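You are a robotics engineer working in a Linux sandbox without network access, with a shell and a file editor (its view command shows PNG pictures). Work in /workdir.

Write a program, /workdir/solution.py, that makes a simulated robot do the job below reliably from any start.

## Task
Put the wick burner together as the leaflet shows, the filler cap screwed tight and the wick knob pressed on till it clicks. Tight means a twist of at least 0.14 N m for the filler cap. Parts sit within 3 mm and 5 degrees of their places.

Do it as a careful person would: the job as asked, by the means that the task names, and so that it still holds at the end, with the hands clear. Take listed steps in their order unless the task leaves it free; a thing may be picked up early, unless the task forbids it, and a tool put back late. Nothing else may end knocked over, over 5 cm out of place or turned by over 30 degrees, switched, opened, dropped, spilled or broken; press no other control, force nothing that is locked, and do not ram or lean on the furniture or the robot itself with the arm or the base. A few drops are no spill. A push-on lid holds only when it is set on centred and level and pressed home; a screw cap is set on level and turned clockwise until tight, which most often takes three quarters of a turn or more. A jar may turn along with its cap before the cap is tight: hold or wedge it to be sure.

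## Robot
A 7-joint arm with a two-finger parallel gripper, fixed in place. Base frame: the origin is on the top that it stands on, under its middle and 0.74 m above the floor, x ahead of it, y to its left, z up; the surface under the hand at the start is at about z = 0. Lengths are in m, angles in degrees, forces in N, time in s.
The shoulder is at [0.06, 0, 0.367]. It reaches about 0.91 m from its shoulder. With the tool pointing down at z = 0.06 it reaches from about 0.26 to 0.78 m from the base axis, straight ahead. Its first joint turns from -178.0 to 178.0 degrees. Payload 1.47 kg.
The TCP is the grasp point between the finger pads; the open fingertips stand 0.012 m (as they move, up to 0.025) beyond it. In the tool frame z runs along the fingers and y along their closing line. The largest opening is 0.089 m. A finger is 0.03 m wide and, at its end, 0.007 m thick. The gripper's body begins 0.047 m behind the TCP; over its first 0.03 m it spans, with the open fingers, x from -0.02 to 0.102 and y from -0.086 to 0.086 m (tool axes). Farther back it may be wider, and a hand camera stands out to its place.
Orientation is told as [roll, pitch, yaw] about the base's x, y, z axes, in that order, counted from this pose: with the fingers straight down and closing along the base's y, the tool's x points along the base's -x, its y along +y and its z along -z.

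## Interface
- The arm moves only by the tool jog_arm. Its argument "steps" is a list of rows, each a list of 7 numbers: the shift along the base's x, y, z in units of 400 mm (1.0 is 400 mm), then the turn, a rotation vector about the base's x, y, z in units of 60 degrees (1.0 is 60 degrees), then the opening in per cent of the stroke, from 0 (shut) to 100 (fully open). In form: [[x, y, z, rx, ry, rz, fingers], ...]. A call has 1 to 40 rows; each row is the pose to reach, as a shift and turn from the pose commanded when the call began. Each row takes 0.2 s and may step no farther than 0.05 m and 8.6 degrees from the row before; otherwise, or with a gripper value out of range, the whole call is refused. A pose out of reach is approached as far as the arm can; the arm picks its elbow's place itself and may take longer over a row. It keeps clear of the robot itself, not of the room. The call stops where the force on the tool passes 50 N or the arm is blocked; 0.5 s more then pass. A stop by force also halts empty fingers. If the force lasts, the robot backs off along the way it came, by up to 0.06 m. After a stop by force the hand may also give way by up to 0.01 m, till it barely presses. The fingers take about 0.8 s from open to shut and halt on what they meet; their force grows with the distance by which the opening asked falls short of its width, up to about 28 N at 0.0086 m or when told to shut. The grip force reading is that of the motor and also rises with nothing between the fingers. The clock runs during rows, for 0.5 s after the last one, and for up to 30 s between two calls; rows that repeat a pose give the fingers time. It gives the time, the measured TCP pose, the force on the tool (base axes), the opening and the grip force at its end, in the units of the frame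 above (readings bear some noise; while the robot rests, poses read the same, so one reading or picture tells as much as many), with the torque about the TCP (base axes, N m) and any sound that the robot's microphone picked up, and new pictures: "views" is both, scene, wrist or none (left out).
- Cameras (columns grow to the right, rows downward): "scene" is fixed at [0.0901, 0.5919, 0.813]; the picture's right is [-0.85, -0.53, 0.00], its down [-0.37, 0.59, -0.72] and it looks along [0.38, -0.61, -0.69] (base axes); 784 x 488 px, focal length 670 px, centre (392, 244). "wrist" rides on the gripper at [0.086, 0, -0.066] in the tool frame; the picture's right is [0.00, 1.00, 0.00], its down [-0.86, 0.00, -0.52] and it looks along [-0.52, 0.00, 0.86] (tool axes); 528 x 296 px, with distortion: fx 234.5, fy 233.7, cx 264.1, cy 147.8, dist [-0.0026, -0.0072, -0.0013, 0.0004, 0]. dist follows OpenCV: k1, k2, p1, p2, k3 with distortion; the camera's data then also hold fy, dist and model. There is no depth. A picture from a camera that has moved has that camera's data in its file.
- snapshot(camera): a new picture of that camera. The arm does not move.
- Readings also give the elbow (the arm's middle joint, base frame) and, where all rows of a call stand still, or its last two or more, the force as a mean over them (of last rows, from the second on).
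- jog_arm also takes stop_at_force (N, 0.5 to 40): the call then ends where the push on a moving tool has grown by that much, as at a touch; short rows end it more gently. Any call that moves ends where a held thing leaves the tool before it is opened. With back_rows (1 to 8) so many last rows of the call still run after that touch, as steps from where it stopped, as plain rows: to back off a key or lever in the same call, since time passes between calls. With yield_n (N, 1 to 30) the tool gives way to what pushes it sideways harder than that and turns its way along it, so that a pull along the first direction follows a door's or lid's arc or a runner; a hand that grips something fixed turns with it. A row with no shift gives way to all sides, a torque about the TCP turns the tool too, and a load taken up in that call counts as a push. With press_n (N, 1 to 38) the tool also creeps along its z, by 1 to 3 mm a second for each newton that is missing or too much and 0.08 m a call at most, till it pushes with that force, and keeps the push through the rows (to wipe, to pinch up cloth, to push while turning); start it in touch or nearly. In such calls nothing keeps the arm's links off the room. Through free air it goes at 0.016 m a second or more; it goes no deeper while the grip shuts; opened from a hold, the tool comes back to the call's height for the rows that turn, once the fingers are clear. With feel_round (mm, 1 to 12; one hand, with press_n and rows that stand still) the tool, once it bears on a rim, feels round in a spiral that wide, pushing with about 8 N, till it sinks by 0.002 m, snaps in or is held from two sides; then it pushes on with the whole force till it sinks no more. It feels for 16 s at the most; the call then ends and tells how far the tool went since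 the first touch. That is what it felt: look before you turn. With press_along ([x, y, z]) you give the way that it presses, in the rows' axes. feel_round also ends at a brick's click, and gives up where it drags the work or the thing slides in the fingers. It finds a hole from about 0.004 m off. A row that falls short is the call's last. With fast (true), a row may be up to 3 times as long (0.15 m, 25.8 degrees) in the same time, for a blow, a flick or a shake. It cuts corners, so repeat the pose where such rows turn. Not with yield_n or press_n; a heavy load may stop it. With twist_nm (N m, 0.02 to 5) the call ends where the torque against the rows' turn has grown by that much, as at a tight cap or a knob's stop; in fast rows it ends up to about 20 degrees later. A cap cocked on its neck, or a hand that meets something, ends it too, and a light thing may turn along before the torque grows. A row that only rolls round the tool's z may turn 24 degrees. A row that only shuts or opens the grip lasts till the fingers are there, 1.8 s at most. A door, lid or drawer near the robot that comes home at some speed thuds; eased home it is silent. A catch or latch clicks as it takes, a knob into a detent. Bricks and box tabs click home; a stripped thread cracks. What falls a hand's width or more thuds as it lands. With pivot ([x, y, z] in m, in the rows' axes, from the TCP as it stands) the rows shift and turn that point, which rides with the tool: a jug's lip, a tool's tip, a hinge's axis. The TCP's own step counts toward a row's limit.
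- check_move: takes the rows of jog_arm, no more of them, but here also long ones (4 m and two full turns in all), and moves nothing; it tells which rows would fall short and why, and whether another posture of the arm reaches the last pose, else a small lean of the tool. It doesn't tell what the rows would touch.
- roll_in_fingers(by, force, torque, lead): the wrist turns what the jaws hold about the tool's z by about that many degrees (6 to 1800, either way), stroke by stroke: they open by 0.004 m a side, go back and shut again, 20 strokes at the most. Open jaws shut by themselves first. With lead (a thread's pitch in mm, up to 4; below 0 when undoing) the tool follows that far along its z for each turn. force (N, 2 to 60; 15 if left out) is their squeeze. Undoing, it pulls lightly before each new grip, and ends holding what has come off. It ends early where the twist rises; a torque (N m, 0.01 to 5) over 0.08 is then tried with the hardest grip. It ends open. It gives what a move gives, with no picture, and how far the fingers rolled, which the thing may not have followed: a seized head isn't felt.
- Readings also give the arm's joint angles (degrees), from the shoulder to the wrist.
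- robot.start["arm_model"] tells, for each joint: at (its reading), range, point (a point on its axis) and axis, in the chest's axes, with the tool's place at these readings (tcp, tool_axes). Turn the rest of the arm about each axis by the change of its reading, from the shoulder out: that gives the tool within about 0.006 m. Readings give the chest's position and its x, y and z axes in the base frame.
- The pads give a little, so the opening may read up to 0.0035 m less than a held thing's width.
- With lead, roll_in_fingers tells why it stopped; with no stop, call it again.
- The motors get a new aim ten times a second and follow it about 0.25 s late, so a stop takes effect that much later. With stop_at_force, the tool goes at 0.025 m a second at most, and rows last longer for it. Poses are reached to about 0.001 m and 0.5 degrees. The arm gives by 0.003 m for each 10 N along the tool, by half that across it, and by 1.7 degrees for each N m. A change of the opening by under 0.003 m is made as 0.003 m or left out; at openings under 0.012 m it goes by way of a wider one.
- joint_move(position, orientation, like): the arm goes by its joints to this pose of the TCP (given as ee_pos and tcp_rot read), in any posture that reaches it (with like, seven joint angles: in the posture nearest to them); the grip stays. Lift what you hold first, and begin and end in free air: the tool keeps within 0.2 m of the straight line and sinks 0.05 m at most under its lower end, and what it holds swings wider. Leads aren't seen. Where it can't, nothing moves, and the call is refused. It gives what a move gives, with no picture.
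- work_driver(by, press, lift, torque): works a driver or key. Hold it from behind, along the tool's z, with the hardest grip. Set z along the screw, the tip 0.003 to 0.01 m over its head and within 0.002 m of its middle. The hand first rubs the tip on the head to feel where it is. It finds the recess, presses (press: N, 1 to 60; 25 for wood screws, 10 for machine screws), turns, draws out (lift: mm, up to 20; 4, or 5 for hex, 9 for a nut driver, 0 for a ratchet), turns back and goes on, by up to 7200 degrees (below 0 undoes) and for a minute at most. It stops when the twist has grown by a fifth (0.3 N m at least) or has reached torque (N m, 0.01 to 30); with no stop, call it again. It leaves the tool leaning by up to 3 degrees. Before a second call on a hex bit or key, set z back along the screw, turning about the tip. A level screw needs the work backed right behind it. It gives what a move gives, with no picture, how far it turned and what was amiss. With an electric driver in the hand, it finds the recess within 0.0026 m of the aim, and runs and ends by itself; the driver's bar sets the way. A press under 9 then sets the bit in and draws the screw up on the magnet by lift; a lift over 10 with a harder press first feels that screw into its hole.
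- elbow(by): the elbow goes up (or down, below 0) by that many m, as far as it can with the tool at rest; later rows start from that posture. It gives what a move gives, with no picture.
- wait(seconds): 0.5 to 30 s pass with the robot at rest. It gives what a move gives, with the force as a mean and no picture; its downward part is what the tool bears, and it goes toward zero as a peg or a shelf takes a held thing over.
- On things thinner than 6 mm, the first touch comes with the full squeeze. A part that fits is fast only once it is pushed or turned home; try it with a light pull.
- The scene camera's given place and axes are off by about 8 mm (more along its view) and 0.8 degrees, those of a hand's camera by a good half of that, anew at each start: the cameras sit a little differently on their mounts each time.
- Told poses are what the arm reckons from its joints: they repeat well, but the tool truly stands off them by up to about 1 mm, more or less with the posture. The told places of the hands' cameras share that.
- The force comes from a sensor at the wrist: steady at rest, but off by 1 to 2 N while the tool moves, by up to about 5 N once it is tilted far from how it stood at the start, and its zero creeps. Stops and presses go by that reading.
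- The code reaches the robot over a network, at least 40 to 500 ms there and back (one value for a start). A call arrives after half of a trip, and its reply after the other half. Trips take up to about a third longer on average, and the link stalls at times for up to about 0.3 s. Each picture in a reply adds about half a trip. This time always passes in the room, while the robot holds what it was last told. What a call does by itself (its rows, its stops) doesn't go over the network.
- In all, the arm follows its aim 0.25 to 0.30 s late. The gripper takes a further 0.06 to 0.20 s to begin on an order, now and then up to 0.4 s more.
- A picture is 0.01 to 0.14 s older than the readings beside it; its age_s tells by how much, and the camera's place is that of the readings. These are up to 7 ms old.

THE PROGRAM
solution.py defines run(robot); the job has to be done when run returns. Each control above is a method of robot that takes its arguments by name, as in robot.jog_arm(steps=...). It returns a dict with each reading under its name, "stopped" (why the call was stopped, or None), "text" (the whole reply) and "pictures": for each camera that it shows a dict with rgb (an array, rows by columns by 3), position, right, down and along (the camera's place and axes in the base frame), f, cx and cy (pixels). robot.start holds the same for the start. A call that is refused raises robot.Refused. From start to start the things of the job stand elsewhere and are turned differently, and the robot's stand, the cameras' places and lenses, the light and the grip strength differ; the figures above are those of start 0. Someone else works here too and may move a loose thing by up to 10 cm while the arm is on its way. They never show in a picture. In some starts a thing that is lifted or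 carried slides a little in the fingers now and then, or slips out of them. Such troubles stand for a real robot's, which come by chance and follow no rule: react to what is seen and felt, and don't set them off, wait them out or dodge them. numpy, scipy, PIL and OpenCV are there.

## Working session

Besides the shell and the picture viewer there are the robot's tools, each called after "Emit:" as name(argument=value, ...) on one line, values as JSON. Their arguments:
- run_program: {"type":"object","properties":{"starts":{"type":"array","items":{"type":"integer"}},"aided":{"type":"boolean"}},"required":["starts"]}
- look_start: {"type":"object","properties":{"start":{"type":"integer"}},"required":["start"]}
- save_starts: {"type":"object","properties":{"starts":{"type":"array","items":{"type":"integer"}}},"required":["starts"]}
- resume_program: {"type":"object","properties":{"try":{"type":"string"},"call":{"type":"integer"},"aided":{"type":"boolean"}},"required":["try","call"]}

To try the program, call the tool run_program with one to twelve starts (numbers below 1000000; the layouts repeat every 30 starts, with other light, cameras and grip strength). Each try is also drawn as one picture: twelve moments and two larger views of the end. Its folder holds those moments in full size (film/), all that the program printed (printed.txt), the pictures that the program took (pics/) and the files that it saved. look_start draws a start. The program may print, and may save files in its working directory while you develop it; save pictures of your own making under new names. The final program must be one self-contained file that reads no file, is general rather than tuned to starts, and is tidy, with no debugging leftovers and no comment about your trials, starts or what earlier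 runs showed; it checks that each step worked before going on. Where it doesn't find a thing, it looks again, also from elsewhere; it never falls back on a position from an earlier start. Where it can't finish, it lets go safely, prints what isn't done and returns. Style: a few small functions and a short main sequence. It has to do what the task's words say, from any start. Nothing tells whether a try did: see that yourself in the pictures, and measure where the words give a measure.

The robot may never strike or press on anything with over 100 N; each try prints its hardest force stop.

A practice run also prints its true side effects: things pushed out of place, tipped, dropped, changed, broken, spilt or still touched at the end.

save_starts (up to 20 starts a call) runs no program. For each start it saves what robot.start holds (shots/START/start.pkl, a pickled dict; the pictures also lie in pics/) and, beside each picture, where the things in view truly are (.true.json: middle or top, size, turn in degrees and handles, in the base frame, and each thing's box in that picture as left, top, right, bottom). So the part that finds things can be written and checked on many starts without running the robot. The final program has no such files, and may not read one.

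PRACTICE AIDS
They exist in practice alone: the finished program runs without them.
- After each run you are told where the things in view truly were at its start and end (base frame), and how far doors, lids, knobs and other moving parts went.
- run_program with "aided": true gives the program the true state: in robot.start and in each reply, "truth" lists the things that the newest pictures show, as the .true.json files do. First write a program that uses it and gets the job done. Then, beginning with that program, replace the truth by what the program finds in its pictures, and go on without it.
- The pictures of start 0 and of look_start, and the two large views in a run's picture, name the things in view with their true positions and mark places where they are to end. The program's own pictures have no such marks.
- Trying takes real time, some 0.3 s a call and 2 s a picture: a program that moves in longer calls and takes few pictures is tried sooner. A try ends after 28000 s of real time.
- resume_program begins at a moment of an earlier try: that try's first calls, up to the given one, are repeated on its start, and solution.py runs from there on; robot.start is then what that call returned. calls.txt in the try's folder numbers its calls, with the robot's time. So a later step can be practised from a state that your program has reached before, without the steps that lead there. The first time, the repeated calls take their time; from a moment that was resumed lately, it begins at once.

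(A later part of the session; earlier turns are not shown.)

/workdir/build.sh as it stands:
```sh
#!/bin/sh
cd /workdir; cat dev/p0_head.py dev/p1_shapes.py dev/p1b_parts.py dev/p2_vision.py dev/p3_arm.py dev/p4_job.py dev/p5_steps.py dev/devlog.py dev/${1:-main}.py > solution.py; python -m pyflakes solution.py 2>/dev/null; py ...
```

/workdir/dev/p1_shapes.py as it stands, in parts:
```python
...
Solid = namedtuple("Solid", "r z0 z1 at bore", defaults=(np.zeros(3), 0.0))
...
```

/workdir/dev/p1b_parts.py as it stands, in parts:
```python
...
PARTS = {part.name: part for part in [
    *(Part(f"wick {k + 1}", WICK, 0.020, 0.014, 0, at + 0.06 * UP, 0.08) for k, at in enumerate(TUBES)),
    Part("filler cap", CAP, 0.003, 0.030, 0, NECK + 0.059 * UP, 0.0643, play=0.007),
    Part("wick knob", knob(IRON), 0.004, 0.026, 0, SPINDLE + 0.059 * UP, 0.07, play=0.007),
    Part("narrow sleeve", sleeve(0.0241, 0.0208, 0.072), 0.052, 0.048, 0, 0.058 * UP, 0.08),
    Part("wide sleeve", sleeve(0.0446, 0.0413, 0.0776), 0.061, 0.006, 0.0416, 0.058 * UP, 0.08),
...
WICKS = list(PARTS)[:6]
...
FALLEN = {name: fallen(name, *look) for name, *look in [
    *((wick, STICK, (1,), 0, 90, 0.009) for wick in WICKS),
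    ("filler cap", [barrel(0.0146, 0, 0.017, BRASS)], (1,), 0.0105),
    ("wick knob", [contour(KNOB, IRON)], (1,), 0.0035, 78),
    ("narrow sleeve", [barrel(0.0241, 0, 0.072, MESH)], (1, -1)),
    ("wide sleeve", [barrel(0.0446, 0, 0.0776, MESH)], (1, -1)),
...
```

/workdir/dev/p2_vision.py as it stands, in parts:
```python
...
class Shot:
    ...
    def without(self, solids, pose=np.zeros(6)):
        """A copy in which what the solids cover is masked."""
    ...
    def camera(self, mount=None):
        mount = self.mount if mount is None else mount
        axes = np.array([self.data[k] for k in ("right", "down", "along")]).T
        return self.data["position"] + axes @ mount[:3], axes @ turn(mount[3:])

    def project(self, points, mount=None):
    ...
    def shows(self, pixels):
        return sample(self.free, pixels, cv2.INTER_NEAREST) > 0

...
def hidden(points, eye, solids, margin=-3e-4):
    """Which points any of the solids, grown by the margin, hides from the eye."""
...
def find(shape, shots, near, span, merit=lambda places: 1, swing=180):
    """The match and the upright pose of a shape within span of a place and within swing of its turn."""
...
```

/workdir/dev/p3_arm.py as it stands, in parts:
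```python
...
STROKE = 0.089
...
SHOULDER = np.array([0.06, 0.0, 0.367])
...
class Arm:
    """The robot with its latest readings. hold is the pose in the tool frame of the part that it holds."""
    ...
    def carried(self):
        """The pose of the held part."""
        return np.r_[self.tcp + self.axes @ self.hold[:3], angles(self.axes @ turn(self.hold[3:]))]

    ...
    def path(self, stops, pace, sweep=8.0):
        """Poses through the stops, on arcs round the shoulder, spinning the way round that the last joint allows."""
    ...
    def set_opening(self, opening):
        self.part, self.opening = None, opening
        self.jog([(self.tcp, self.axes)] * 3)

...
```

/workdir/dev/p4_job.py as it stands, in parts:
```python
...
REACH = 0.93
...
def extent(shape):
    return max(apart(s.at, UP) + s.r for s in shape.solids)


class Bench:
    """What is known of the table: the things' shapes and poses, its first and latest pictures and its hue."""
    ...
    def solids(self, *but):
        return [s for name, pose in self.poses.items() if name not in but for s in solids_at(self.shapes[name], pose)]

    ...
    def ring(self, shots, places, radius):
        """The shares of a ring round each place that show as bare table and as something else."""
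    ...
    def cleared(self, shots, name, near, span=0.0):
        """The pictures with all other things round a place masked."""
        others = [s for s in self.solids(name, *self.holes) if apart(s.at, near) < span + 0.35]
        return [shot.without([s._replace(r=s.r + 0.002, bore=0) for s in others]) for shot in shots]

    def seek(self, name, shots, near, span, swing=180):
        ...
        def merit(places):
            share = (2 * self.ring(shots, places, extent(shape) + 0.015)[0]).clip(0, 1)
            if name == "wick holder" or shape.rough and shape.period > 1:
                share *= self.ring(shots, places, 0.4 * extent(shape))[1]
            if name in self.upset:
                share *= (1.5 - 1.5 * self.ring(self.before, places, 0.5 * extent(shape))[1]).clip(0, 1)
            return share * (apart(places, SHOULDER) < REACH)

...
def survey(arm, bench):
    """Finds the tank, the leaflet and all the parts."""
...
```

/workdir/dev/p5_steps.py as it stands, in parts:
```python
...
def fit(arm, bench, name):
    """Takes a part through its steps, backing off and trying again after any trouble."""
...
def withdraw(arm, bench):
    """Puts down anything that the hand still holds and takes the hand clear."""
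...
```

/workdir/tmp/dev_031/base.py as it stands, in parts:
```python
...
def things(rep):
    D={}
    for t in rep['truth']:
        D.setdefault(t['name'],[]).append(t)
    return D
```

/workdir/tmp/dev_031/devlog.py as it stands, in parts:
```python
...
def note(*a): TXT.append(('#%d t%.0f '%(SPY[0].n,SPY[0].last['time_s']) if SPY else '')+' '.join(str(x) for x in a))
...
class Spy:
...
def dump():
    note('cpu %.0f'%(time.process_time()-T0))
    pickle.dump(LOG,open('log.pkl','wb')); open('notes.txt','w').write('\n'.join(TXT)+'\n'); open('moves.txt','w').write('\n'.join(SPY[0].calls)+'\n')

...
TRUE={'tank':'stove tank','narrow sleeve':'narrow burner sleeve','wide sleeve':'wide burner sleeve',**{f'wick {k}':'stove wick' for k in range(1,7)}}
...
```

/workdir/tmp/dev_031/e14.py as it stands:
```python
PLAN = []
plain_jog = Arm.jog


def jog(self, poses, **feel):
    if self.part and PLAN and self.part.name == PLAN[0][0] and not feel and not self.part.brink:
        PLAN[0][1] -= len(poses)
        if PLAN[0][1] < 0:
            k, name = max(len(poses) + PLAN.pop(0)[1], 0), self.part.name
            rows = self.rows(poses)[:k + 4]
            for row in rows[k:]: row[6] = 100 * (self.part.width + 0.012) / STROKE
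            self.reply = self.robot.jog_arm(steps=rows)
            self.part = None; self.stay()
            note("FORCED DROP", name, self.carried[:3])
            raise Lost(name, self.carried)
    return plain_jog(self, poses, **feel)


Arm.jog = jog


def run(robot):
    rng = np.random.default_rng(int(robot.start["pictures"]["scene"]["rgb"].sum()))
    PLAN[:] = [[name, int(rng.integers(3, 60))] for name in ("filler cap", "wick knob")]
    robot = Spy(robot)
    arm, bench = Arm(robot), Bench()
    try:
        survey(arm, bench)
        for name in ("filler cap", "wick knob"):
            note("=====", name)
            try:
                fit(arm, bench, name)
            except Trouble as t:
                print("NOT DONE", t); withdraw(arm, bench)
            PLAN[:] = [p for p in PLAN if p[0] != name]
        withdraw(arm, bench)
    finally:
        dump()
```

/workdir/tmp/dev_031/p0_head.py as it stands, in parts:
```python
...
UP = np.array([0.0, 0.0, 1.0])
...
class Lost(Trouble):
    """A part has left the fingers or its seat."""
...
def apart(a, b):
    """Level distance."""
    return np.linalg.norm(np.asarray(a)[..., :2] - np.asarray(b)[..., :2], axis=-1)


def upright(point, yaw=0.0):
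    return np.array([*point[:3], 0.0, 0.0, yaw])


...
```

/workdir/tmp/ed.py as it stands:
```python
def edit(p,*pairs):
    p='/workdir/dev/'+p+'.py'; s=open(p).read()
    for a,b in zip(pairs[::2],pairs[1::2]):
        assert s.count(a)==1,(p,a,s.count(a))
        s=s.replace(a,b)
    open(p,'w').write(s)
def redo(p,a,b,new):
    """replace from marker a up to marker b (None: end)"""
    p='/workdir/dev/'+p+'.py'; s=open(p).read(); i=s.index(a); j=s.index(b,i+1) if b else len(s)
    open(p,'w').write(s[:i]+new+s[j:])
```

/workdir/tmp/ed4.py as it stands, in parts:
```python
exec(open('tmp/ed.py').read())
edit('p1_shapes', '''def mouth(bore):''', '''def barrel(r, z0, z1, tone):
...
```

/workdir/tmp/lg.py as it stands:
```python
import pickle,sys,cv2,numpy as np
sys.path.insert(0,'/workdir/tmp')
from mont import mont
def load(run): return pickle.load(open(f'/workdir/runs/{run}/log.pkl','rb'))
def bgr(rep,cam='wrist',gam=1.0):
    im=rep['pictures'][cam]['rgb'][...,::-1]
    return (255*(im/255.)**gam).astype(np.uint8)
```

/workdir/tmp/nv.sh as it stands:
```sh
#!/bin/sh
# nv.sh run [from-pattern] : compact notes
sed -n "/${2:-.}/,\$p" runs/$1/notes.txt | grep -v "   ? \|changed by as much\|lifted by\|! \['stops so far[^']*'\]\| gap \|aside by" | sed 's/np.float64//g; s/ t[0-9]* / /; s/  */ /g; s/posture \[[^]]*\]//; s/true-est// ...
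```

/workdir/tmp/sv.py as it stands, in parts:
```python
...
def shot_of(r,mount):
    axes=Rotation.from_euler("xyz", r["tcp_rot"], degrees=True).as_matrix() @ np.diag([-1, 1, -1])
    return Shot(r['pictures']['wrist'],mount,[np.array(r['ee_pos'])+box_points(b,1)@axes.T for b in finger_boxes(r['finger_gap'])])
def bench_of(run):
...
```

View /workdir/tmp/a.png

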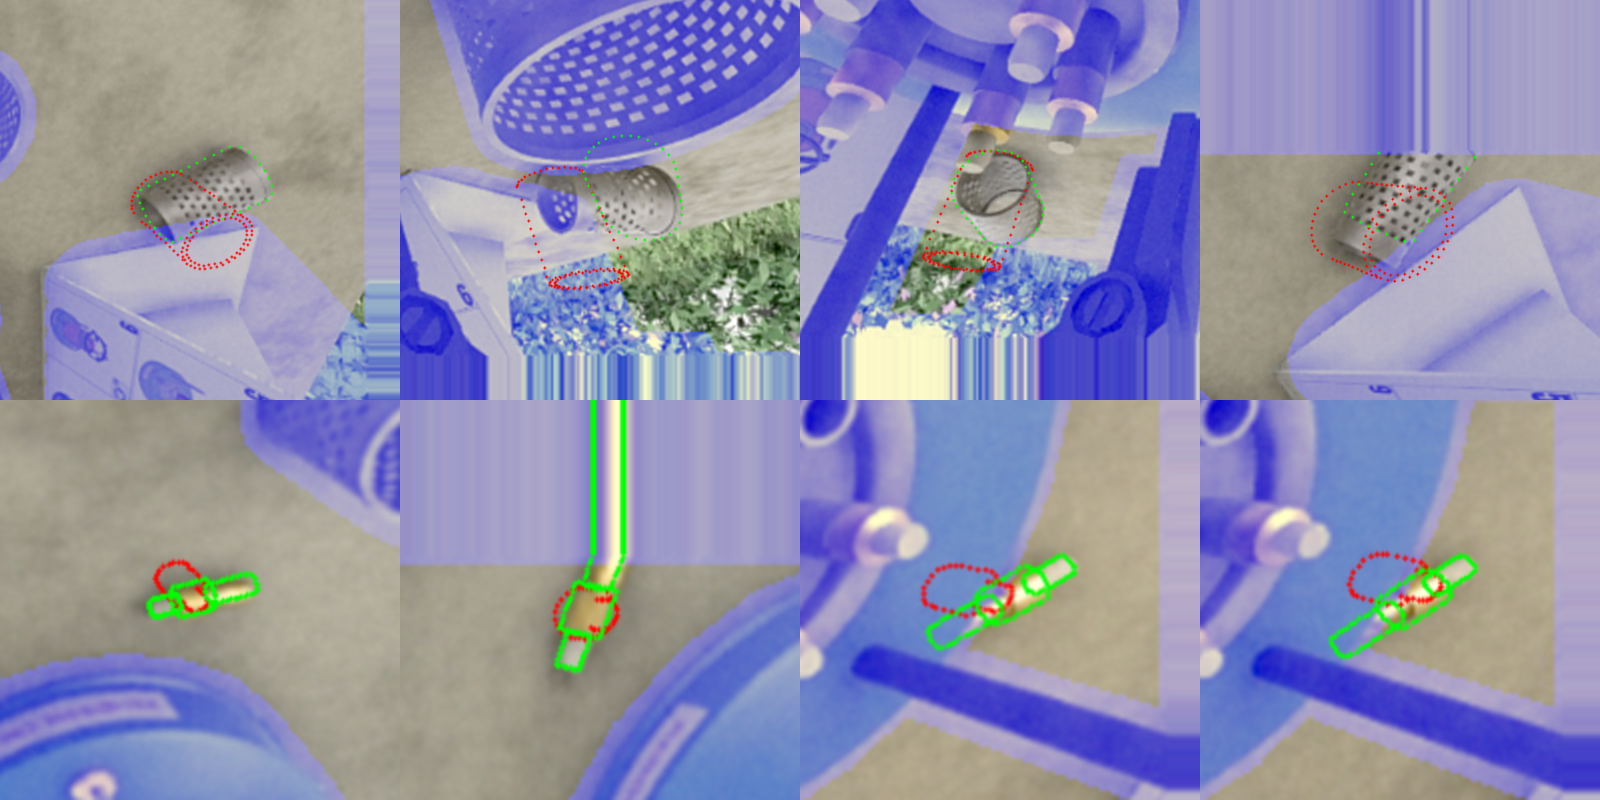

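```bash
cd /workdir && cat > tmp/ls3.py <<'E'
import sys,glob; sys.path.insert(0,'/workdir/tmp')
from sv import *
def episodes(name,every):
    tn=TRUE.get(name,name)
    for d in sorted(glob.glob('/workdir/runs/02[6789]_*')+glob.glob('/workdir/runs/03*_*')):
        run=d.split('/')[-1]
        try: L=load(run)
        except Exception: continue
        P=[(t,r) for t,r in L if isinstance(r,dict) and 'call' in r]
        lying=lambda K:[x for x in K.get(tn,[]) if 60<x['tilt']<120 and 0<x['centre'][2]<(.07 if 'shield' in tn else .05) and x['foot_top_z'][0]<.003]
        if not any(lying(things(r)) for t,r in P): continue
        try: b,T,L,m=bench_of(run)
        except Exception: continue
        def set_poses(K):
            for o in [*PARTS,'wick holder']:
                on=TRUE.get(o,o); b.poses.pop(o,None)
                if o not in WICKS and on in K and K[on][0]['foot_top_z'][0]<.01 and K[on][0]['tilt']<10: b.poses[o]=upright([*K[on][0]['centre'][:2],0],K[on][0]['yaw'] if o=='wick holder' else 0)
        K={}
        for t,r in P[:25]: K.update(things(r))
        set_poses(K); b.before=[s.without(b.solids()) for s in b.shots]; b.holes={}; b.upset={name}; K={}; k=0
        for t,r in P:
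            K.update(things(r)); x=lying(things(r))
            if not x or not (t.endswith('above') or t=='scan'): continue
            c=np.array(x[0]['centre']); s=shot_of(r,m); set_poses(K); b.poses['tank']=upright([*K['stove tank'][0]['centre'][:2],0],K['stove tank'][0]['yaw']-90)
            if not s.shows(s.project(c[None,None]))[0,0] or hidden(c[None],s.camera()[0],b.solids(),0)[0] or s.camera()[0][2]<.25: continue
            k+=1
            if k%every==1%every and k<5*every: yield run,r['call'],t,b,s,upright(c*[1,1,0])
if __name__=='__main__':
  for name in sys.argv[1:]:
    for run,call,t,b,s,pose in episodes(name,2):
        sh=FALLEN[name][0].shape; S=b.cleared([s],name,pose,.3); e=extent(sh)
        def parts(p,sh=sh):
            p=p[None,:3]; e=extent(sh)
            return '(%.1f %.1f %.1f %.1f)'%((2*b.ring(S,p,e+.015)[0]).clip(0,1)[0],b.ring(S,p,.4*e)[1][0],b.ring(S,p+sh.solids[0].z1/2*UP,sh.solids[0].z1*.4)[1][0],(1.5-1.5*b.ring(b.before,p,.5*e)[1]).clip(0,1)[0])
        sc,p=find(sh,S,pose,.008); out='%.2f%s'%(sc,parts(p))
        S=[S[0].without([Solid(e+.002,0,sh.solids[0].z1+.003)],pose)]
        for shape in (sh,PARTS[name].shape):
            e2=extent(shape)
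            merit=lambda q:(2*b.ring(S,q,e2+.015)[0]).clip(0,1)*(1.5-1.5*b.ring(b.before,q,.5*e2)[1]).clip(0,1)*(apart(q,SHOULDER)<REACH)
            f,q=find(shape,S,pose,.3,merit); out+=' | %.2f%s'%(f,parts(q,shape) if f>.25 else '')
        print(name[:6],run[:3],run[9:],call,t[-4:],out,flush=True)
E
(timeout 570 python tmp/ls3.py "narrow sleeve" "wide sleeve" "wind shield" > tmp/o0.txt 2>&1 & timeout 570 python tmp/ls3.py "wick 6" "filler cap" "wick knob" > tmp/o1.txt 2>&1; wait); cat tmp/o0.txt; echo; cat tmp/o1.txt
```

```text
narrow 027 15 263 bove 0.34(1.0 0.0 0.2 1.0) | 0.40(1.0 0.1 0.1 1.0) | 0.29(1.0 0.0 0.0 1.0)
narrow 027 7 213 bove 0.44(1.0 0.3 0.6 1.0) | 0.39(1.0 0.0 0.0 1.0) | 0.26(1.0 0.0 0.0 1.0)
narrow 028 17 394 bove 0.50(1.0 0.6 0.8 1.0) | 0.36(1.0 0.0 0.0 1.0) | 0.29(1.0 0.0 0.0 1.0)
narrow 028 17 441 scan 0.42(1.0 0.5 0.7 1.0) | 0.50(1.0 0.0 0.0 1.0) | 0.29(1.0 0.3 0.0 1.0)
narrow 028 17 452 bove 0.56(1.0 0.4 0.6 1.0) | 0.52(1.0 0.2 0.0 1.0) | 0.17
narrow 028 17 479 scan 0.51(1.0 0.5 0.7 1.0) | 0.48(1.0 0.0 0.0 1.0) | 0.28(1.0 0.0 0.0 1.0)
narrow 028 17 485 scan 0.53(1.0 0.4 0.6 1.0) | 0.53(1.0 0.2 0.7 1.0) | 0.20
narrow 029 0 454 bove 0.61(1.0 0.9 0.9 1.0) | 0.33(1.0 0.0 0.0 1.0) | 0.24
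narrow 029 0 485 bove 0.56(1.0 0.6 0.8 1.0) | 0.35(1.0 0.0 0.0 1.0) | 0.37(1.0 0.0 0.0 1.0)
narrow 029 15 679 bove 0.63(1.0 0.6 0.7 1.0) | 0.41(0.9 0.7 0.7 1.0) | 0.28(1.0 0.0 0.0 1.0)
narrow 029 15 704 scan 0.56(1.0 0.6 0.8 1.0) | 0.25 | 0.21
narrow 029 15 742 scan 0.63(1.0 0.5 0.8 1.0) | 0.49(1.0 0.1 0.7 1.0) | 0.18
narrow 031 140 468 bove 0.57(1.0 0.2 0.6 1.0) | 0.41(1.0 0.2 0.0 0.9) | 0.27(1.0 0.0 0.0 1.0)
narrow 031 140 509 bove 0.45(1.0 0.4 0.6 1.0) | 0.36(1.0 0.0 0.0 1.0) | 0.24
narrow 031 140 533 bove 0.60(1.0 0.4 0.7 1.0) | 0.42(1.0 0.4 0.5 1.0) | 0.28(1.0 0.0 0.1 1.0)
narrow 031 140 571 bove 0.53(1.0 0.7 0.6 1.0) | 0.35(1.0 0.0 0.0 1.0) | 0.25
narrow 031 140 603 bove 0.59(1.0 0.3 0.6 1.0) | 0.38(1.0 0.0 0.0 1.0) | 0.29(1.0 0.0 0.0 1.0)
wide s 028 17 657 bove 0.57(1.0 0.3 0.3 0.3) | 0.42(1.0 0.0 0.0 1.0) | 0.25(1.0 0.5 0.2 1.0)
wide s 028 17 687 scan 0.55(1.0 0.9 0.8 0.3) | 0.30(1.0 0.0 0.0 1.0) | 0.23
wide s 028 17 692 scan 0.54(1.0 0.5 0.6 0.3) | 0.50(1.0 0.3 0.0 1.0) | 0.18
wide s 028 17 717 scan 0.60(1.0 0.9 0.9 0.3) | 0.44(1.0 0.6 0.0 1.0) | 0.23
wide s 028 17 722 scan 0.63(1.0 0.5 0.7 0.3) | 0.46(1.0 0.2 0.0 1.0) | 0.23
wide s 029 0 557 bove 0.55(1.0 0.4 0.4 1.0) | 0.30(1.0 0.0 0.0 1.0) | 0.24
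wind s 028 17 99 bove 0.80(1.0 0.9 0.9 1.0) | 0.36(1.0 0.8 0.6 1.0) | 0.14
wind s 028 17 105 bove 0.80(1.0 0.9 0.9 1.0) | 0.12 | 0.09
wind s 028 17 111 bove 0.58(1.0 0.9 0.9 1.0) | 0.25(1.0 0.0 0.0 1.0) | 0.15
wind s 028 17 125 bove 0.79(1.0 0.9 0.9 1.0) | 0.21 | 0.15
wind s 028 17 180 scan 0.64(1.0 0.9 0.8 1.0) | 0.11 | 0.11
wind s 028 20 84 bove 0.77(1.0 0.9 0.9 1.0) | 0.34(1.0 0.0 0.0 1.0) | 0.13
wind s 028 20 90 bove 0.66(1.0 0.9 0.9 1.0) | 0.28(1.0 0.0 0.0 1.0) | 0.18
wind s 028 20 104 bove 0.76(1.0 0.9 0.9 1.0) | 0.30(1.0 0.0 0.0 1.0) | 0.23
wind s 028 32 89 bove 0.82(1.0 0.9 0.9 1.0) | 0.33(1.0 0.8 0.5 1.0) | 0.17
wind s 028 32 97 bove 0.79(1.0 0.9 0.9 1.0) | 0.17 | 0.12
wind s 028 32 103 bove 0.64(1.0 0.9 0.9 1.0) | 0.00 | 0.14
wind s 028 32 134 bove 0.78(1.0 0.9 0.9 1.0) | 0.15 | 0.14
wind s 028 32 140 bove 0.74(1.0 0.9 0.9 1.0) | 0.19 | 0.08

wick 6 031 137 221 bove 0.57(1.0 0.6 0.6 1.0) | 0.19 | 0.18
wick 6 031 141 233 bove 0.56(1.0 0.6 0.9 1.0) | 0.16 | 0.26(1.0 0.0 0.0 1.0)
wick 6 031 141 268 bove 0.58(1.0 0.6 0.9 1.0) | 0.14 | 0.17
filler 027 1 111 bove 0.80(1.0 0.9 0.9 1.0) | 0.17 | 0.12
filler 027 1 153 bove 0.81(1.0 0.9 0.9 1.0) | 0.22 | 0.19
filler 027 1 234 bove 0.79(1.0 0.9 0.9 1.0) | 0.13 | 0.12
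filler 027 1 291 bove 0.78(1.0 0.9 0.9 1.0) | 0.16 | 0.11
filler 029 15 115 bove 0.78(1.0 0.9 0.9 1.0) | 0.17 | 0.14
filler 029 15 166 bove 0.80(1.0 0.9 0.9 1.0) | 0.16 | 0.15
filler 029 15 312 bove 0.80(1.0 0.9 0.9 1.0) | 0.16 | 0.13
filler 029 15 402 bove 0.79(1.0 0.9 0.9 1.0) | 0.31(1.0 0.0 0.0 1.0) | 0.28(1.0 0.0 0.0 1.0)
filler 029 15 511 bove 0.72(1.0 0.9 0.8 1.0) | 0.22 | 0.20
filler 029 31 113 bove 0.80(1.0 0.9 0.9 1.0) | 0.16 | 0.14
filler 029 33 129 bove 0.66(1.0 0.9 0.9 1.0) | 0.25(1.0 0.0 0.0 1.0) | 0.13
filler 031 136 415 bove 0.52(1.0 0.9 0.8 1.0) | 0.17 | 0.09
filler 031 142 439 bove 0.74(1.0 0.9 0.9 1.0) | 0.00 | 0.34(1.0 0.0 0.0 1.0)
wick k 030 122 472 bove 0.62(1.0 0.1 0.4 1.0) | 0.23 | 0.21
wick k 030 122 481 scan 0.68(1.0 0.5 0.5 1.0) | 0.37(1.0 0.0 0.0 1.0) | 0.36(1.0 0.0 0.0 1.0)
wick k 030 122 493 bove 0.70(1.0 0.2 0.6 1.0) | 0.50(1.0 0.0 0.0 1.0) | 0.41(1.0 0.0 0.0 1.0)
wick k 030 122 527 bove 0.64(1.0 0.2 0.5 1.0) | 0.39(1.0 0.7 0.5 1.0) | 0.37(1.0 0.0 0.0 1.0)
wick k 030 122 561 bove 0.65(1.0 0.3 0.4 1.0) | 0.42(1.0 0.3 0.2 1.0) | 0.39(1.0 0.0 0.0 1.0)
wick k 030 130 412 bove 0.24(1.0 0.6 0.5 1.0) | 0.33(1.0 0.0 0.0 1.0) | 0.31(1.0 0.0 0.0 1.0)
wick k 030 130 447 scan 0.43(1.0 0.6 0.5 1.0) | 0.39(1.0 0.6 0.4 0.8) | 0.14
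wick k 030 130 459 scan 0.52(1.0 0.8 0.8 1.0) | 0.38(1.0 0.0 0.0 1.0) | 0.19
wick k 030 130 463 scan 0.45(1.0 0.9 0.6 1.0) | 0.33(1.0 0.7 0.5 0.8) | 0.34(1.0 0.4 0.0 1.0)
wick k 030 130 489 bove 0.55(1.0 0.3 0.4 1.0) | 0.17 | 0.29(1.0 0.0 0.0 1.0)
```

```bash
cd /workdir && python - <<'E'
exec(open('tmp/ed.py').read())
edit('p4_job',"""            if name == "wick holder" or shape.rough and shape.period > 1:
                share *= self.ring(shots, places, 0.4 * extent(shape))[1]
""","""            if name == "wick holder" or shape.rough and name in self.upset:
                height = shape.solids[0].z1
                share *= (2 * self.ring(shots, places + 0.5 * height * UP, 0.4 * height)[1]).clip(0, 1)
""")
open('dev/e14.py','w').write('''PLAN = []
plain_jog = Arm.jog


def jog(self, poses, **feel):
    if self.part and PLAN and self.part.name == PLAN[0][0] and not feel and not self.part.brink:
        PLAN[0][1] -= len(poses)
        if PLAN[0][1] < 0:
            k, name = max(len(poses) + PLAN.pop(0)[1], 0), self.part.name
            rows = self.rows(poses)[:k + 4]
            for row in rows[k:]: row[6] = 100 * (self.part.width + 0.012) / STROKE
            self.reply = self.robot.jog_arm(steps=rows)
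            self.set_opening(self.part.width + 0.012)
            note("FORCED DROP", name, self.carried[:3])
            raise Lost(name, self.carried)
    return plain_jog(self, poses, **feel)


Arm.jog = jog


def run(robot):
    rng = np.random.default_rng(int(robot.start["pictures"]["scene"]["rgb"].sum()))
    names = ("wick 1", "wick 2", "wick knob", "narrow sleeve")
    PLAN[:] = [[name, int(rng.integers(5, 30))] for name in names]
    robot = Spy(robot)
    arm, bench = Arm(robot), Bench()
    try:
        survey(arm, bench)
        for name in names:
            note("=====", name)
            try:
                fit(arm, bench, name)
            except Trouble as t:
                print("NOT DONE", t); withdraw(arm, bench); bench.upset.clear()
            PLAN[:] = [p for p in PLAN if p[0] != name]
        withdraw(arm, bench)
    finally:
        dump()
''')
E
./build.sh; (timeout 570 python tmp/sv.py 0 > tmp/o0.txt 2>&1 & timeout 570 python tmp/sv.py 1 > tmp/o1.txt 2>&1; wait); cat tmp/o0.txt tmp/o1.txt | grep -o "^[0-9a-z_]*\|hold [^ ]*" | paste - - | cut -c5- | tr '\n' ' '; ./build.sh e14
```

```text
start61	hold 0.38/0.08 start67	hold 0.40/0.11 start70	hold 0.41/0.05 start76	hold 0.37/0.06 start78	hold 0.39/0.08 start87	hold 0.42/0.04 start101	hold 0.40/0.10 start103	hold 0.32/0.06 start75	hold 0.36/0.05 start90	hold 0.36/0.06 start94	hold 0.38/0.12 start62	hold 0.37/0.04 start69	hold 0.41/0.07 start75	hold 0.36/0.04 start77	hold 0.41/0.05 start82	hold 0.39/0.03 start89	hold 0.37/0.06 start102	hold 0.43/0.06 start104	hold 0.41/0.05 start82	hold 0.39/0.04 start93	hold 0.42/0.02 start95	hold 0.41/0.07 
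```

Emit:
run_program(starts=[0,15,7,33], aided=true)

```text
start 0: the program ran to its end; ended at 3408 s after 1481 calls; force stops 0; side effects: none; picture: runs/032_start0/film.png
truly, at the start (base frame, m): stove tank middle [0.501, -0.11, 0.086], turned 171.0 degrees; stove wick middle [0.367, 0.105, 0.025], turned -174.0 degrees; stove wick middle [0.331, 0.101, 0.025], turned -174.0 degrees; stove wick middle [0.295, 0.097, 0.025], turned -174.0 degrees; stove wick middle [0.371, 0.069, 0.025], turned -174.0 degrees; stove wick middle [0.335, 0.065, 0.025], turned -174.0 degrees; stove wick middle [0.299, 0.061, 0.025], turned -174.0 degrees; narrow burner sleeve middle [0.647, 0.085, 0.036], turned -175.0 degrees; flame spreader middle [0.733, 0.088, 0.012], turned -157.0 degrees; wide burner sleeve middle [0.687, -0.095, 0.039], turned -179.0 degrees; wind shield middle [0.258, -0.111, 0.049], turned 175.0 degrees; pan support middle [0.851, -0.244, 0.013], turned 164.0 degrees; filler cap middle [0.822, 0.021, 0.009], turned -162.0 degrees; wick knob middle [0.205, 0.031, 0.011], turned -149.0 degrees; wick holder middle [0.333, 0.083, 0.011], turned -174.0 degrees
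truly, at the end (base frame, m): stove tank middle [0.5, -0.108, 0.086], turned 172.0 degrees; stove wick middle [0.367, 0.105, 0.025], turned -174.0 degrees; stove wick middle [0.331, 0.101, 0.025], turned -174.0 degrees; stove wick middle [0.295, 0.097, 0.025], turned -174.0 degrees; stove wick middle [0.371, 0.069, 0.025], turned -174.0 degrees; stove wick middle [0.35, 0.059, 0.029], turned 69.0 degrees; stove wick middle [0.487, -0.077, 0.081], turned 37.0 degrees; narrow burner sleeve middle [0.631, -0.094, 0.074], turned 159.0 degrees; flame spreader middle [0.733, 0.088, 0.012], turned -157.0 degrees; wide burner sleeve middle [0.712, -0.094, 0.039], turned -179.0 degrees; wind shield middle [0.258, -0.111, 0.049], turned 175.0 degrees; pan support middle [0.851, -0.244, 0.013], turned 164.0 degrees; filler cap middle [0.822, 0.021, 0.009], turned -162.0 degrees; wick knob middle [0.512, -0.023, 0.069], turned -157.0 degrees; leaflet middle [0.359, -0.372, 0.133], turned 173.0 degrees; wick holder middle [0.333, 0.083, 0.011], turned -174.0 degrees
wick 1: the wick 1 has slipped away
wick 1: the fingers do not get round it
wick 1: the fingers do not get round it
wick 2: the wick 2 has slipped away
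wick 2: the wick 2 is not to be seen
wick 2: the wick 2 is not to be seen
wick 2: the wick 2 is not to be seen
wick 2: stopped in row 8: the arm was blocked (arm near the robot's body); the commanded pose is now the measured one
wick 2: the wick 2 is not to be seen
wick 2: the wick 2 is not to be seen
wick 2: the wick 2 is not to be seen
NOT DONE the wick 2 could not be fitted
wick knob: the wick knob has slipped away
narrow sleeve: the narrow sleeve has slipped away
narrow sleeve: it is out of reach
narrow sleeve: it is out of reach
narrow sleeve: it is out of reach
narrow sleeve: it is out of reach
narrow sleeve: it is out of reach
narrow sleeve: it is out of reach
narrow sleeve: it is out of reach
NOT DONE the narrow sleeve could not be fitted

start 15: the program ran to its end; ended at 3651 s after 1325 calls; force stops 0; side effects: ws wick4 on the floor; ws knob on the floor; picture: runs/032_start15/film.png
truly, at the start (base frame, m): stove tank middle [0.516, -0.029, 0.086], turned -179.0 degrees; stove wick middle [0.318, 0.085, 0.025], turned -179.0 degrees; stove wick middle [0.282, 0.084, 0.025], turned -179.0 degrees; stove wick middle [0.246, 0.083, 0.025], turned -179.0 degrees; stove wick middle [0.318, 0.049, 0.025], turned -179.0 degrees; stove wick middle [0.282, 0.048, 0.025], turned -179.0 degrees; stove wick middle [0.246, 0.047, 0.025], turned -179.0 degrees; narrow burner sleeve middle [0.665, -0.025, 0.036], turned -179.0 degrees; flame spreader middle [0.709, 0.087, 0.012], turned -169.0 degrees; wide burner sleeve middle [0.691, -0.132, 0.039], turned 179.0 degrees; wind shield middle [0.256, -0.156, 0.049], turned 163.0 degrees; pan support middle [0.853, -0.18, 0.013], turned -169.0 degrees; filler cap middle [0.828, 0.066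, 0.009], turned 172.0 degrees; wick knob middle [0.157, 0.028, 0.011], turned -160.0 degrees; leaflet middle [0.466, -0.382, 0.133], turned -176.0 degrees; wick holder middle [0.282, 0.066, 0.011], turned -179.0 degrees
truly, at the end (base frame, m): stove tank middle [0.516, -0.029, 0.086], turned -179.0 degrees; stove wick middle [0.318, 0.085, 0.025], turned -179.0 degrees; stove wick middle [0.282, 0.084, 0.025], turned -179.0 degrees; stove wick middle [0.246, 0.083, 0.025], turned -179.0 degrees; stove wick middle [0.318, 0.049, 0.025], turned -179.0 degrees; stove wick middle [0.317, 0.068, 0.043], turned 127.0 degrees; narrow burner sleeve middle [0.517, -0.029, 0.094], turned 47.0 degrees; flame spreader middle [0.709, 0.087, 0.012], turned -169.0 degrees; wide burner sleeve middle [0.691, -0.132, 0.039], turned 179.0 degrees; wind shield middle [0.1, -0.357, 0.049], turned 113.0 degrees; pan support middle [0.853, -0.18, 0.013], turned -169.0 degrees; filler cap middle [0.828, 0.066, 0.009], turned 172.0 degrees; wick knob middle [0.473, 0.316, -0.729], turned -3.0 degrees; wick holder middle [0.282, 0.066, 0.011], turned -179.0 degrees; leaflet middle [0.466, -0.382, 0.133], turned -176.0 degrees
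wick 1: the wick 1 has slipped away
wick 1: the wick 1 is not to be seen
wick 1: it is out of reach
wick 1: the wick 1 is not to be seen
wick 1: the wick 1 is not to be seen
wick 1: it is not where it was
wick 1: the wick 1 is not to be seen
wick 1: it is out of reach
NOT DONE the wick 1 could not be fitted
wick 2: the wick 2 has slipped away
wick 2: the wick 2 is not to be seen
wick 2: the wick 2 is not to be seen
wick 2: the wick 2 is not to be seen
wick 2: the wick 2 is not to be seen
wick 2: it is not where it was
wick 2: the wick 2 is not to be seen
wick 2: the wick 2 is not to be seen
NOT DONE the wick 2 could not be fitted
wick knob: the wick knob has slipped away
wick knob: the wick knob is not to be seen
wick knob: the wick knob is not to be seen
wick knob: the wick knob is not to be seen
wick knob: the wick knob is not to be seen
wick knob: the wick knob is not to be seen
wick knob: it is out of reach
wick knob: the wick knob is not to be seen
NOT DONE the wick knob could not be fitted
narrow sleeve: the narrow sleeve has slipped away
narrow sleeve: the narrow sleeve has slipped away

start 7: the program ran to its end; ended at 4105 s after 1986 calls; force stops 0; side effects: none; picture: runs/032_start7/film.png
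truly, at the start (base frame, m): stove tank middle [0.507, -0.041, 0.086], turned -172.0 degrees; stove wick middle [0.33, 0.038, 0.025], turned -170.0 degrees; stove wick middle [0.294, 0.032, 0.025], turned -170.0 degrees; stove wick middle [0.259, 0.026, 0.025], turned -170.0 degrees; stove wick middle [0.336, 0.002, 0.025], turned -170.0 degrees; stove wick middle [0.3, -0.004, 0.025], turned -170.0 degrees; stove wick middle [0.265, -0.01, 0.025], turned -170.0 degrees; narrow burner sleeve middle [0.701, 0.009, 0.036], turned -175.0 degrees; flame spreader middle [0.708, 0.084, 0.012], turned -175.0 degrees; wide burner sleeve middle [0.697, -0.1, 0.039], turned -173.0 degrees; wind shield middle [0.286, -0.158, 0.049], turned -173.0 degrees; pan support middle [0.864, -0.231, 0.013], turned -165.0 degrees; filler cap middle [0.841, -0.091, 0.009], turned -141.0 degrees; wick knob middle [0.179, -0.107, 0.011], turned 158.0 degrees; wick holder middle [0.297, 0.014, 0.011], turned -170.0 degrees
truly, at the end (base frame, m): stove tank middle [0.507, -0.041, 0.086], turned -172.0 degrees; stove wick middle [0.33, 0.038, 0.025], turned -171.0 degrees; stove wick middle [0.294, 0.032, 0.025], turned -171.0 degrees; stove wick middle [0.259, 0.026, 0.025], turned -170.0 degrees; stove wick middle [0.336, 0.003, 0.025], turned -171.0 degrees; stove wick middle [0.474, -0.045, 0.081], turned 46.0 degrees; stove wick middle [0.487, -0.014, 0.081], turned -23.0 degrees; narrow burner sleeve middle [0.507, -0.04, 0.094], turned -11.0 degrees; flame spreader middle [0.708, 0.084, 0.012], turned -175.0 degrees; wide burner sleeve middle [0.697, -0.1, 0.039], turned -173.0 degrees; wind shield middle [0.711, -0.304, 0.049], turned 109.0 degrees; pan support middle [0.864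, -0.231, 0.013], turned -165.0 degrees; filler cap middle [0.841, -0.091, 0.009], turned -141.0 degrees; wick knob middle [0.495, 0.044, 0.069], turned 9.0 degrees; wick holder middle [0.297, 0.015, 0.011], turned -171.0 degrees; leaflet middle [0.362, -0.375, 0.133], turned 173.0 degrees
wick 1: the wick 1 has slipped away
wick 1: it is not where it was
wick 1: the grip missed
wick 1: there is no good grip
wick 1: there is no good grip
wick 1: there is no good grip
wick 2: the wick 2 has slipped away
wick knob: the wick knob has slipped away
narrow sleeve: the narrow sleeve has slipped away

start 33: the program ran to its end; ended at 2464 s after 953 calls; force stops 0; side effects: none; picture: runs/032_start33/film.png
truly, at the start (base frame, m): stove tank middle [0.5, -0.033, 0.086], turned 170.0 degrees; stove wick middle [0.331, 0.045, 0.025], turned 173.0 degrees; stove wick middle [0.295, 0.049, 0.025], turned 173.0 degrees; stove wick middle [0.259, 0.054, 0.025], turned 173.0 degrees; stove wick middle [0.326, 0.009, 0.025], turned 173.0 degrees; stove wick middle [0.29, 0.014, 0.025], turned 173.0 degrees; stove wick middle [0.255, 0.018, 0.025], turned 173.0 degrees; narrow burner sleeve middle [0.665, 0.089, 0.036], turned -177.0 degrees; flame spreader middle [0.757, 0.093, 0.012], turned -167.0 degrees; wide burner sleeve middle [0.702, -0.126, 0.039], turned 167.0 degrees; wind shield middle [0.275, -0.198, 0.049], turned -143.0 degrees; pan support middle [0.863, -0.169, 0.013], turned -173.0 degrees; filler cap middle [0.773, -0.034, 0.009], turned -161.0 degrees; wick knob middle [0.197, 0.072, 0.011], turned -144.0 degrees; wick holder middle [0.293, 0.031, 0.011], turned 173.0 degrees
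truly, at the end (base frame, m): stove tank middle [0.5, -0.033, 0.086], turned 170.0 degrees; stove wick middle [0.331, 0.045, 0.025], turned 172.0 degrees; stove wick middle [0.295, 0.049, 0.025], turned 172.0 degrees; stove wick middle [0.259, 0.054, 0.025], turned 172.0 degrees; stove wick middle [0.326, 0.009, 0.025], turned 172.0 degrees; stove wick middle [0.289, 0.013, 0.025], turned 97.0 degrees; stove wick middle [0.489, -0.002, 0.081], turned -171.0 degrees; narrow burner sleeve middle [0.5, -0.033, 0.094], turned -170.0 degrees; flame spreader middle [0.757, 0.093, 0.012], turned -167.0 degrees; wide burner sleeve middle [0.707, -0.129, 0.039], turned 167.0 degrees; wind shield middle [0.586, -0.216, 0.049], turned -147.0 degrees; pan support middle [0.863, -0.169, 0.013], turned -173.0 degrees; filler cap middle [0.773, -0.034, 0.009], turned -161.0 degrees; wick knob middle [0.515, 0.052, 0.069], turned -6.0 degrees; wick holder middle [0.292, 0.032, 0.011], turned 172.0 degrees
wick 1: the wick 1 has slipped away
wick 2: the wick 2 has slipped away
wick 2: the wick 2 is not to be seen
wick 2: it is not where it was
wick 2: the wick 2 is not to be seen
wick 2: the wick 2 is not to be seen
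wick 2: the wick 2 is not to be seen
wick 2: the wick 2 is not to be seen
wick 2: the wick 2 is not to be seen
NOT DONE the wick 2 could not be fitted
wick knob: the wick knob has slipped away
wick knob: the wick knob has slipped away
narrow sleeve: the narrow sleeve has slipped away
```

```bash
cd /workdir; sh tmp/nv.sh 032_start33 "===== wick 1" 150 | grep -v "chose\|tank \|check " | head -70
```

```text
#60 ===== wick 1
#64 wick holder above 0.53 [0.29 0.031 0. ]  [ 2.6 -0.1 0. ] tilt 0 yaw 173.0 [ 0. 0. -7.6] 
#67 wick 1 look 0.65 drawback 0 width 14 [0.253 0.018 0.004]  [ 2.2 -0.2 0. ] tilt 0 yaw 173.0 [0. 0. 0.] 
#76 ! ['heard: thud']
#77 FORCED DROP wick 1 [ 0.518 -0.2035 0.2924]
#77 TROUBLE wick 1 the wick 1 has slipped away
#78 wick 1 trouble [0.253 0.018 0.004]  [ 6.2 35.8 0. ] tilt 0 yaw 172.0 [0. 0. 0.] 
#83 wick 1 above 0.69 [ 0.523 -0.22 0. ]  [ 3.2 -2.2 -2. ] tilt 90 yaw 35.0 [ -0. -0. -145.3] 
#102 examined 5 [0.07, 0.07, 0.56, -0.06]
#102 wick 1 examined lying [ 0.524 -0.221 0. ]  [ 1.6 -0.6 -2. ] tilt 90 yaw 35.0 [ -0. -0. -144.6] 
#106 wick 1 look 0.66 drawback 0 width 14 [ 0.525 -0.222 0. ]  [ 1.1 -0.2 -2. ] tilt 90 yaw 35.0 [ -0. -0. -146.2] 
#115 aside at [ 0.4035 -0.1847 0. 0. 0. 220. ]
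#119 foot above seat 0.2 [-0.4, 0.5, 0.8]
#127 wick 1 above 0.72 [ 0.403 -0.184 0. ]  [ 3.6 -2.5 -3. ] tilt 90 yaw 40.0 [ -0. -0. -140.6] 
#146 examined 5 [0.11, 0.11, 0.59, -0.08]
#146 wick 1 examined lying [ 0.405 -0.186 0. ]  [ 1.7 -0.4 -3. ] tilt 90 yaw 40.0 [ -0. -0. -140.2] 
#150 wick 1 look 0.66 drawback 0 width 14 [ 0.406 -0.186 0. ]  [ 1.3 -0. -3. ] tilt 90 yaw 40.0 [ -0. -0. -139.6] 
#158 aside at [ 0.4035 -0.1847 0. 0. 0. 220. ]
#162 foot above seat 0.6 [-0.1, -0.5, 0.0]
#169 wick 1 above 0.68 [ 0.403 -0.189 0. ]  [ 0.9 0.5 -2. ] tilt 90 yaw 40.0 [ -0. -0. -143.6] 
#189 examined 5 [0.12, 0.11, 0.6, -0.07]
#189 wick 1 examined lying [ 0.403 -0.189 0. ]  [ 1.4 -0.4 -2. ] tilt 90 yaw 40.0 [ -0. -0. -140.7] 
#193 wick 1 look 0.61 drawback 0 width 14 [ 0.403 -0.19 0. ]  [ 0.9 0.7 -2. ] tilt 90 yaw 40.0 [ -0. -0. -140.5] 
#202 aside at [ 0.6577 -0.2955 0.021 52.6979 -90.5971 -90.843 ]
#206 foot above seat 0.6 [-0.1, 0.1, 1.6]
#213 wick 1 above 0.70 [ 0.647 -0.289 0. ]  [0.8 0.3 0. ] tilt 0 yaw 139.0 [ -0. -0. -140.5] 
#221 examined 2 [0.6, 0.6, 0.32, -0.08]
#221 wick 1 examined standing [ 0.647 -0.289 0. ]  [ 0.7 -0.1 0. ] tilt 0 yaw 139.0 [ 0. 0. 39.5] 
#225 wick 1 look 0.74 drawback 0 width 14 [ 0.647 -0.289 0. ]  [ 0.5 -0.5 0. ] tilt 0 yaw 139.0 [ 0. 0. 39.5] 
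#237 wick 1 hover by grip [ 0.489 -0.002 0.173]  [ 0.4 0.5 -1.9] tilt 1 yaw -170.0 [ 0.1 -0. 90. ] 
#239 wick 1 close by grip [ 0.487 -0.003 0.115]  [ 0.9 -0.1 -0.6] tilt 1 yaw -171.0 [-0.3 0. 89.5] 
#242 foot above seat 1.2 [-0.3, 0.0, 1.1]
#246 wick 1 done 0.77 off 0.2 [ 0.487 -0.002 0.06 ]  [ 0.6 -0.1 0. ] tilt 0 yaw -171.0 [ 0. 0. 79.7] 
#246 ===== wick 2
#250 wick holder above 0.55 [0.291 0.031 0. ]  [0.9 0.3 0. ] tilt 0 yaw 172.0 [ 0. 0. -7.8] 
#253 wick 2 look 0.63 drawback 0 width 14 [0.288 0.014 0.004]  [1.6 0.4 0. ] tilt 0 yaw 172.0 [0. 0. 0.] 
#261 ! ['heard: thud']
#262 FORCED DROP wick 2 [0.3373 0.026 0.2995]
#262 TROUBLE wick 2 the wick 2 has slipped away
#263 wick 2 trouble [0.288 0.014 0.004]  [ 0.6 -0.6 0. ] tilt 0 yaw 97.0 [0. 0. 0.] 
#268 wick 2 above 0.25 [0.264 0.146 0. ]  [ -5.2 -92.1 4. ] tilt 0 yaw 172.0 [0. 0. 0.] 
#272 wick 2 above 0.30 [ 0.209 -0.175 0. ]  [ 79.7 188.4 4. ] tilt 0 yaw 97.0 [ -0. -0. -126.5] 
#284 examined 3 [0.07, 0.07, 0.04, 0.0]
#284 wick 2 examined standing [ 0.212 -0.192 0. ]  [ 76.9 204.6 4. ] tilt 0 yaw 97.0 [ -0. -0. -126.5] 
#296 wick 2 scan 0.18 [ 0.741 -0.518 0. ]  [-252.5 516.1 60. ] tilt 0 yaw -171.0 [ 0. 0. 79.7] 
#300 wick 2 above 0.38 [ 0.67 -0.539 0. ]  [-182.2 537. 60. ] tilt 0 yaw -171.0 [ 0. 0. 79.7] 
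#303 examined 1 [0.26, 0.26, 0.2, 0.05]
#303 wick 2 examined standing [ 0.674 -0.533 0. ]  [-185.9 531.3 60. ] tilt 0 yaw -171.0 [ 0. 0. 259.7] 
#316 wick 2 scan 0.17 [0.125 0.136 0. ]  [134. -82.2 4. ] tilt 0 yaw 172.0 [ 0. 0. 79.7] 
#323 wick 2 above 0.29 [ 0.13 -0.103 0. ]  [159.3 116. 4. ] tilt 0 yaw 97.0 [ 0. 0. 79.7] 
#327 examined 1 [0.23, 0.23, 0.14, 0.07]
#327 wick 2 examined standing [ 0.127 -0.083 0. ]  [161.9 96.1 4. ] tilt 0 yaw 97.0 [ 0. 0. 259.7] 
#327 TROUBLE wick 2 the wick 2 is not to be seen
#328 wick 2 trouble [ 0.127 -0.083 0. ]  [161.9 96.1 4. ] tilt 0 yaw 97.0 [ 0. 0. 259.7] 
#334 wick 2 above 0.53 [ 0.233 -0.144 0. ]  [ 55.8 157.4 4. ] tilt 0 yaw 97.0 [ -0. -0. -100.3] 
#337 examined 1 [0.49, 0.46, 0.39, -0.0]
#337 wick 2 examined standing [ 0.226 -0.141 0. ]  [ 63.2 154.2 4. ] tilt 0 yaw 97.0 [ -0. -0. -100.3] 
#340 wind shield above 0.81 [ 0.297 -0.122 0. ]  [ 1.7 -0.3 0. ] tilt 0 yaw -143.0 [ 0. 0. 79.6] 
#343 wind shield look 0.83 drawback 0 width 5 [ 0.297 -0.122 0. ]  [1.8 0. 0. ] tilt 0 yaw -143.0 [ 0. 0. 79.6] 
#352 aside at [ 0.5873 -0.2164 0. 0. 0. 80. ]
#358 foot above seat 4.9 [-0.8, 1.0, -0.9]
#364 wick 2 above 0.41 [ 0.092 -0.144 0. ]  [197.3 157.3 4. ] tilt 0 yaw 97.0 [ -0. -0. -100.3] 
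#368 wick 2 look 0.08 drawback 0 width 14 [ 0.084 -0.153 0. ]  [204.5 166.5 4. ] tilt 0 yaw 97.0 [ -0. -0. -100.3] 
#368 TROUBLE wick 2 it is not where it was
#369 wick 2 trouble [ 0.092 -0.144 0. ]  [197.3 157.3 4. ] tilt 0 yaw 97.0 [ -0. -0. -100.3] 
#377 wick 2 above 0.63 [0.305 0.12 0. ]  [ -9.8 -71. 4. ] tilt 0 yaw 172.0 [ -0. -0. -100.3] 
#392 examined 4 [0.07, 0.07, 0.05, 0.01]
#392 wick 2 examined standing [0.306 0.144 0. ]  [-10.6 -94.8 4. ] tilt 0 yaw 172.0 [ -0. -0. -100.3] 
#396 wick 2 above 0.20 [0.109 0.078 0. ]  [149.9 -24.2 4. ] tilt 0 yaw 172.0 [ -0. -0. -100.3] 
#407 wick 2 scan 0.18 [ 0.708 -0.535 0. ]  [-219.9 532.7 60. ] tilt 0 yaw -171.0 [ 0. 0. 79.7] 
```

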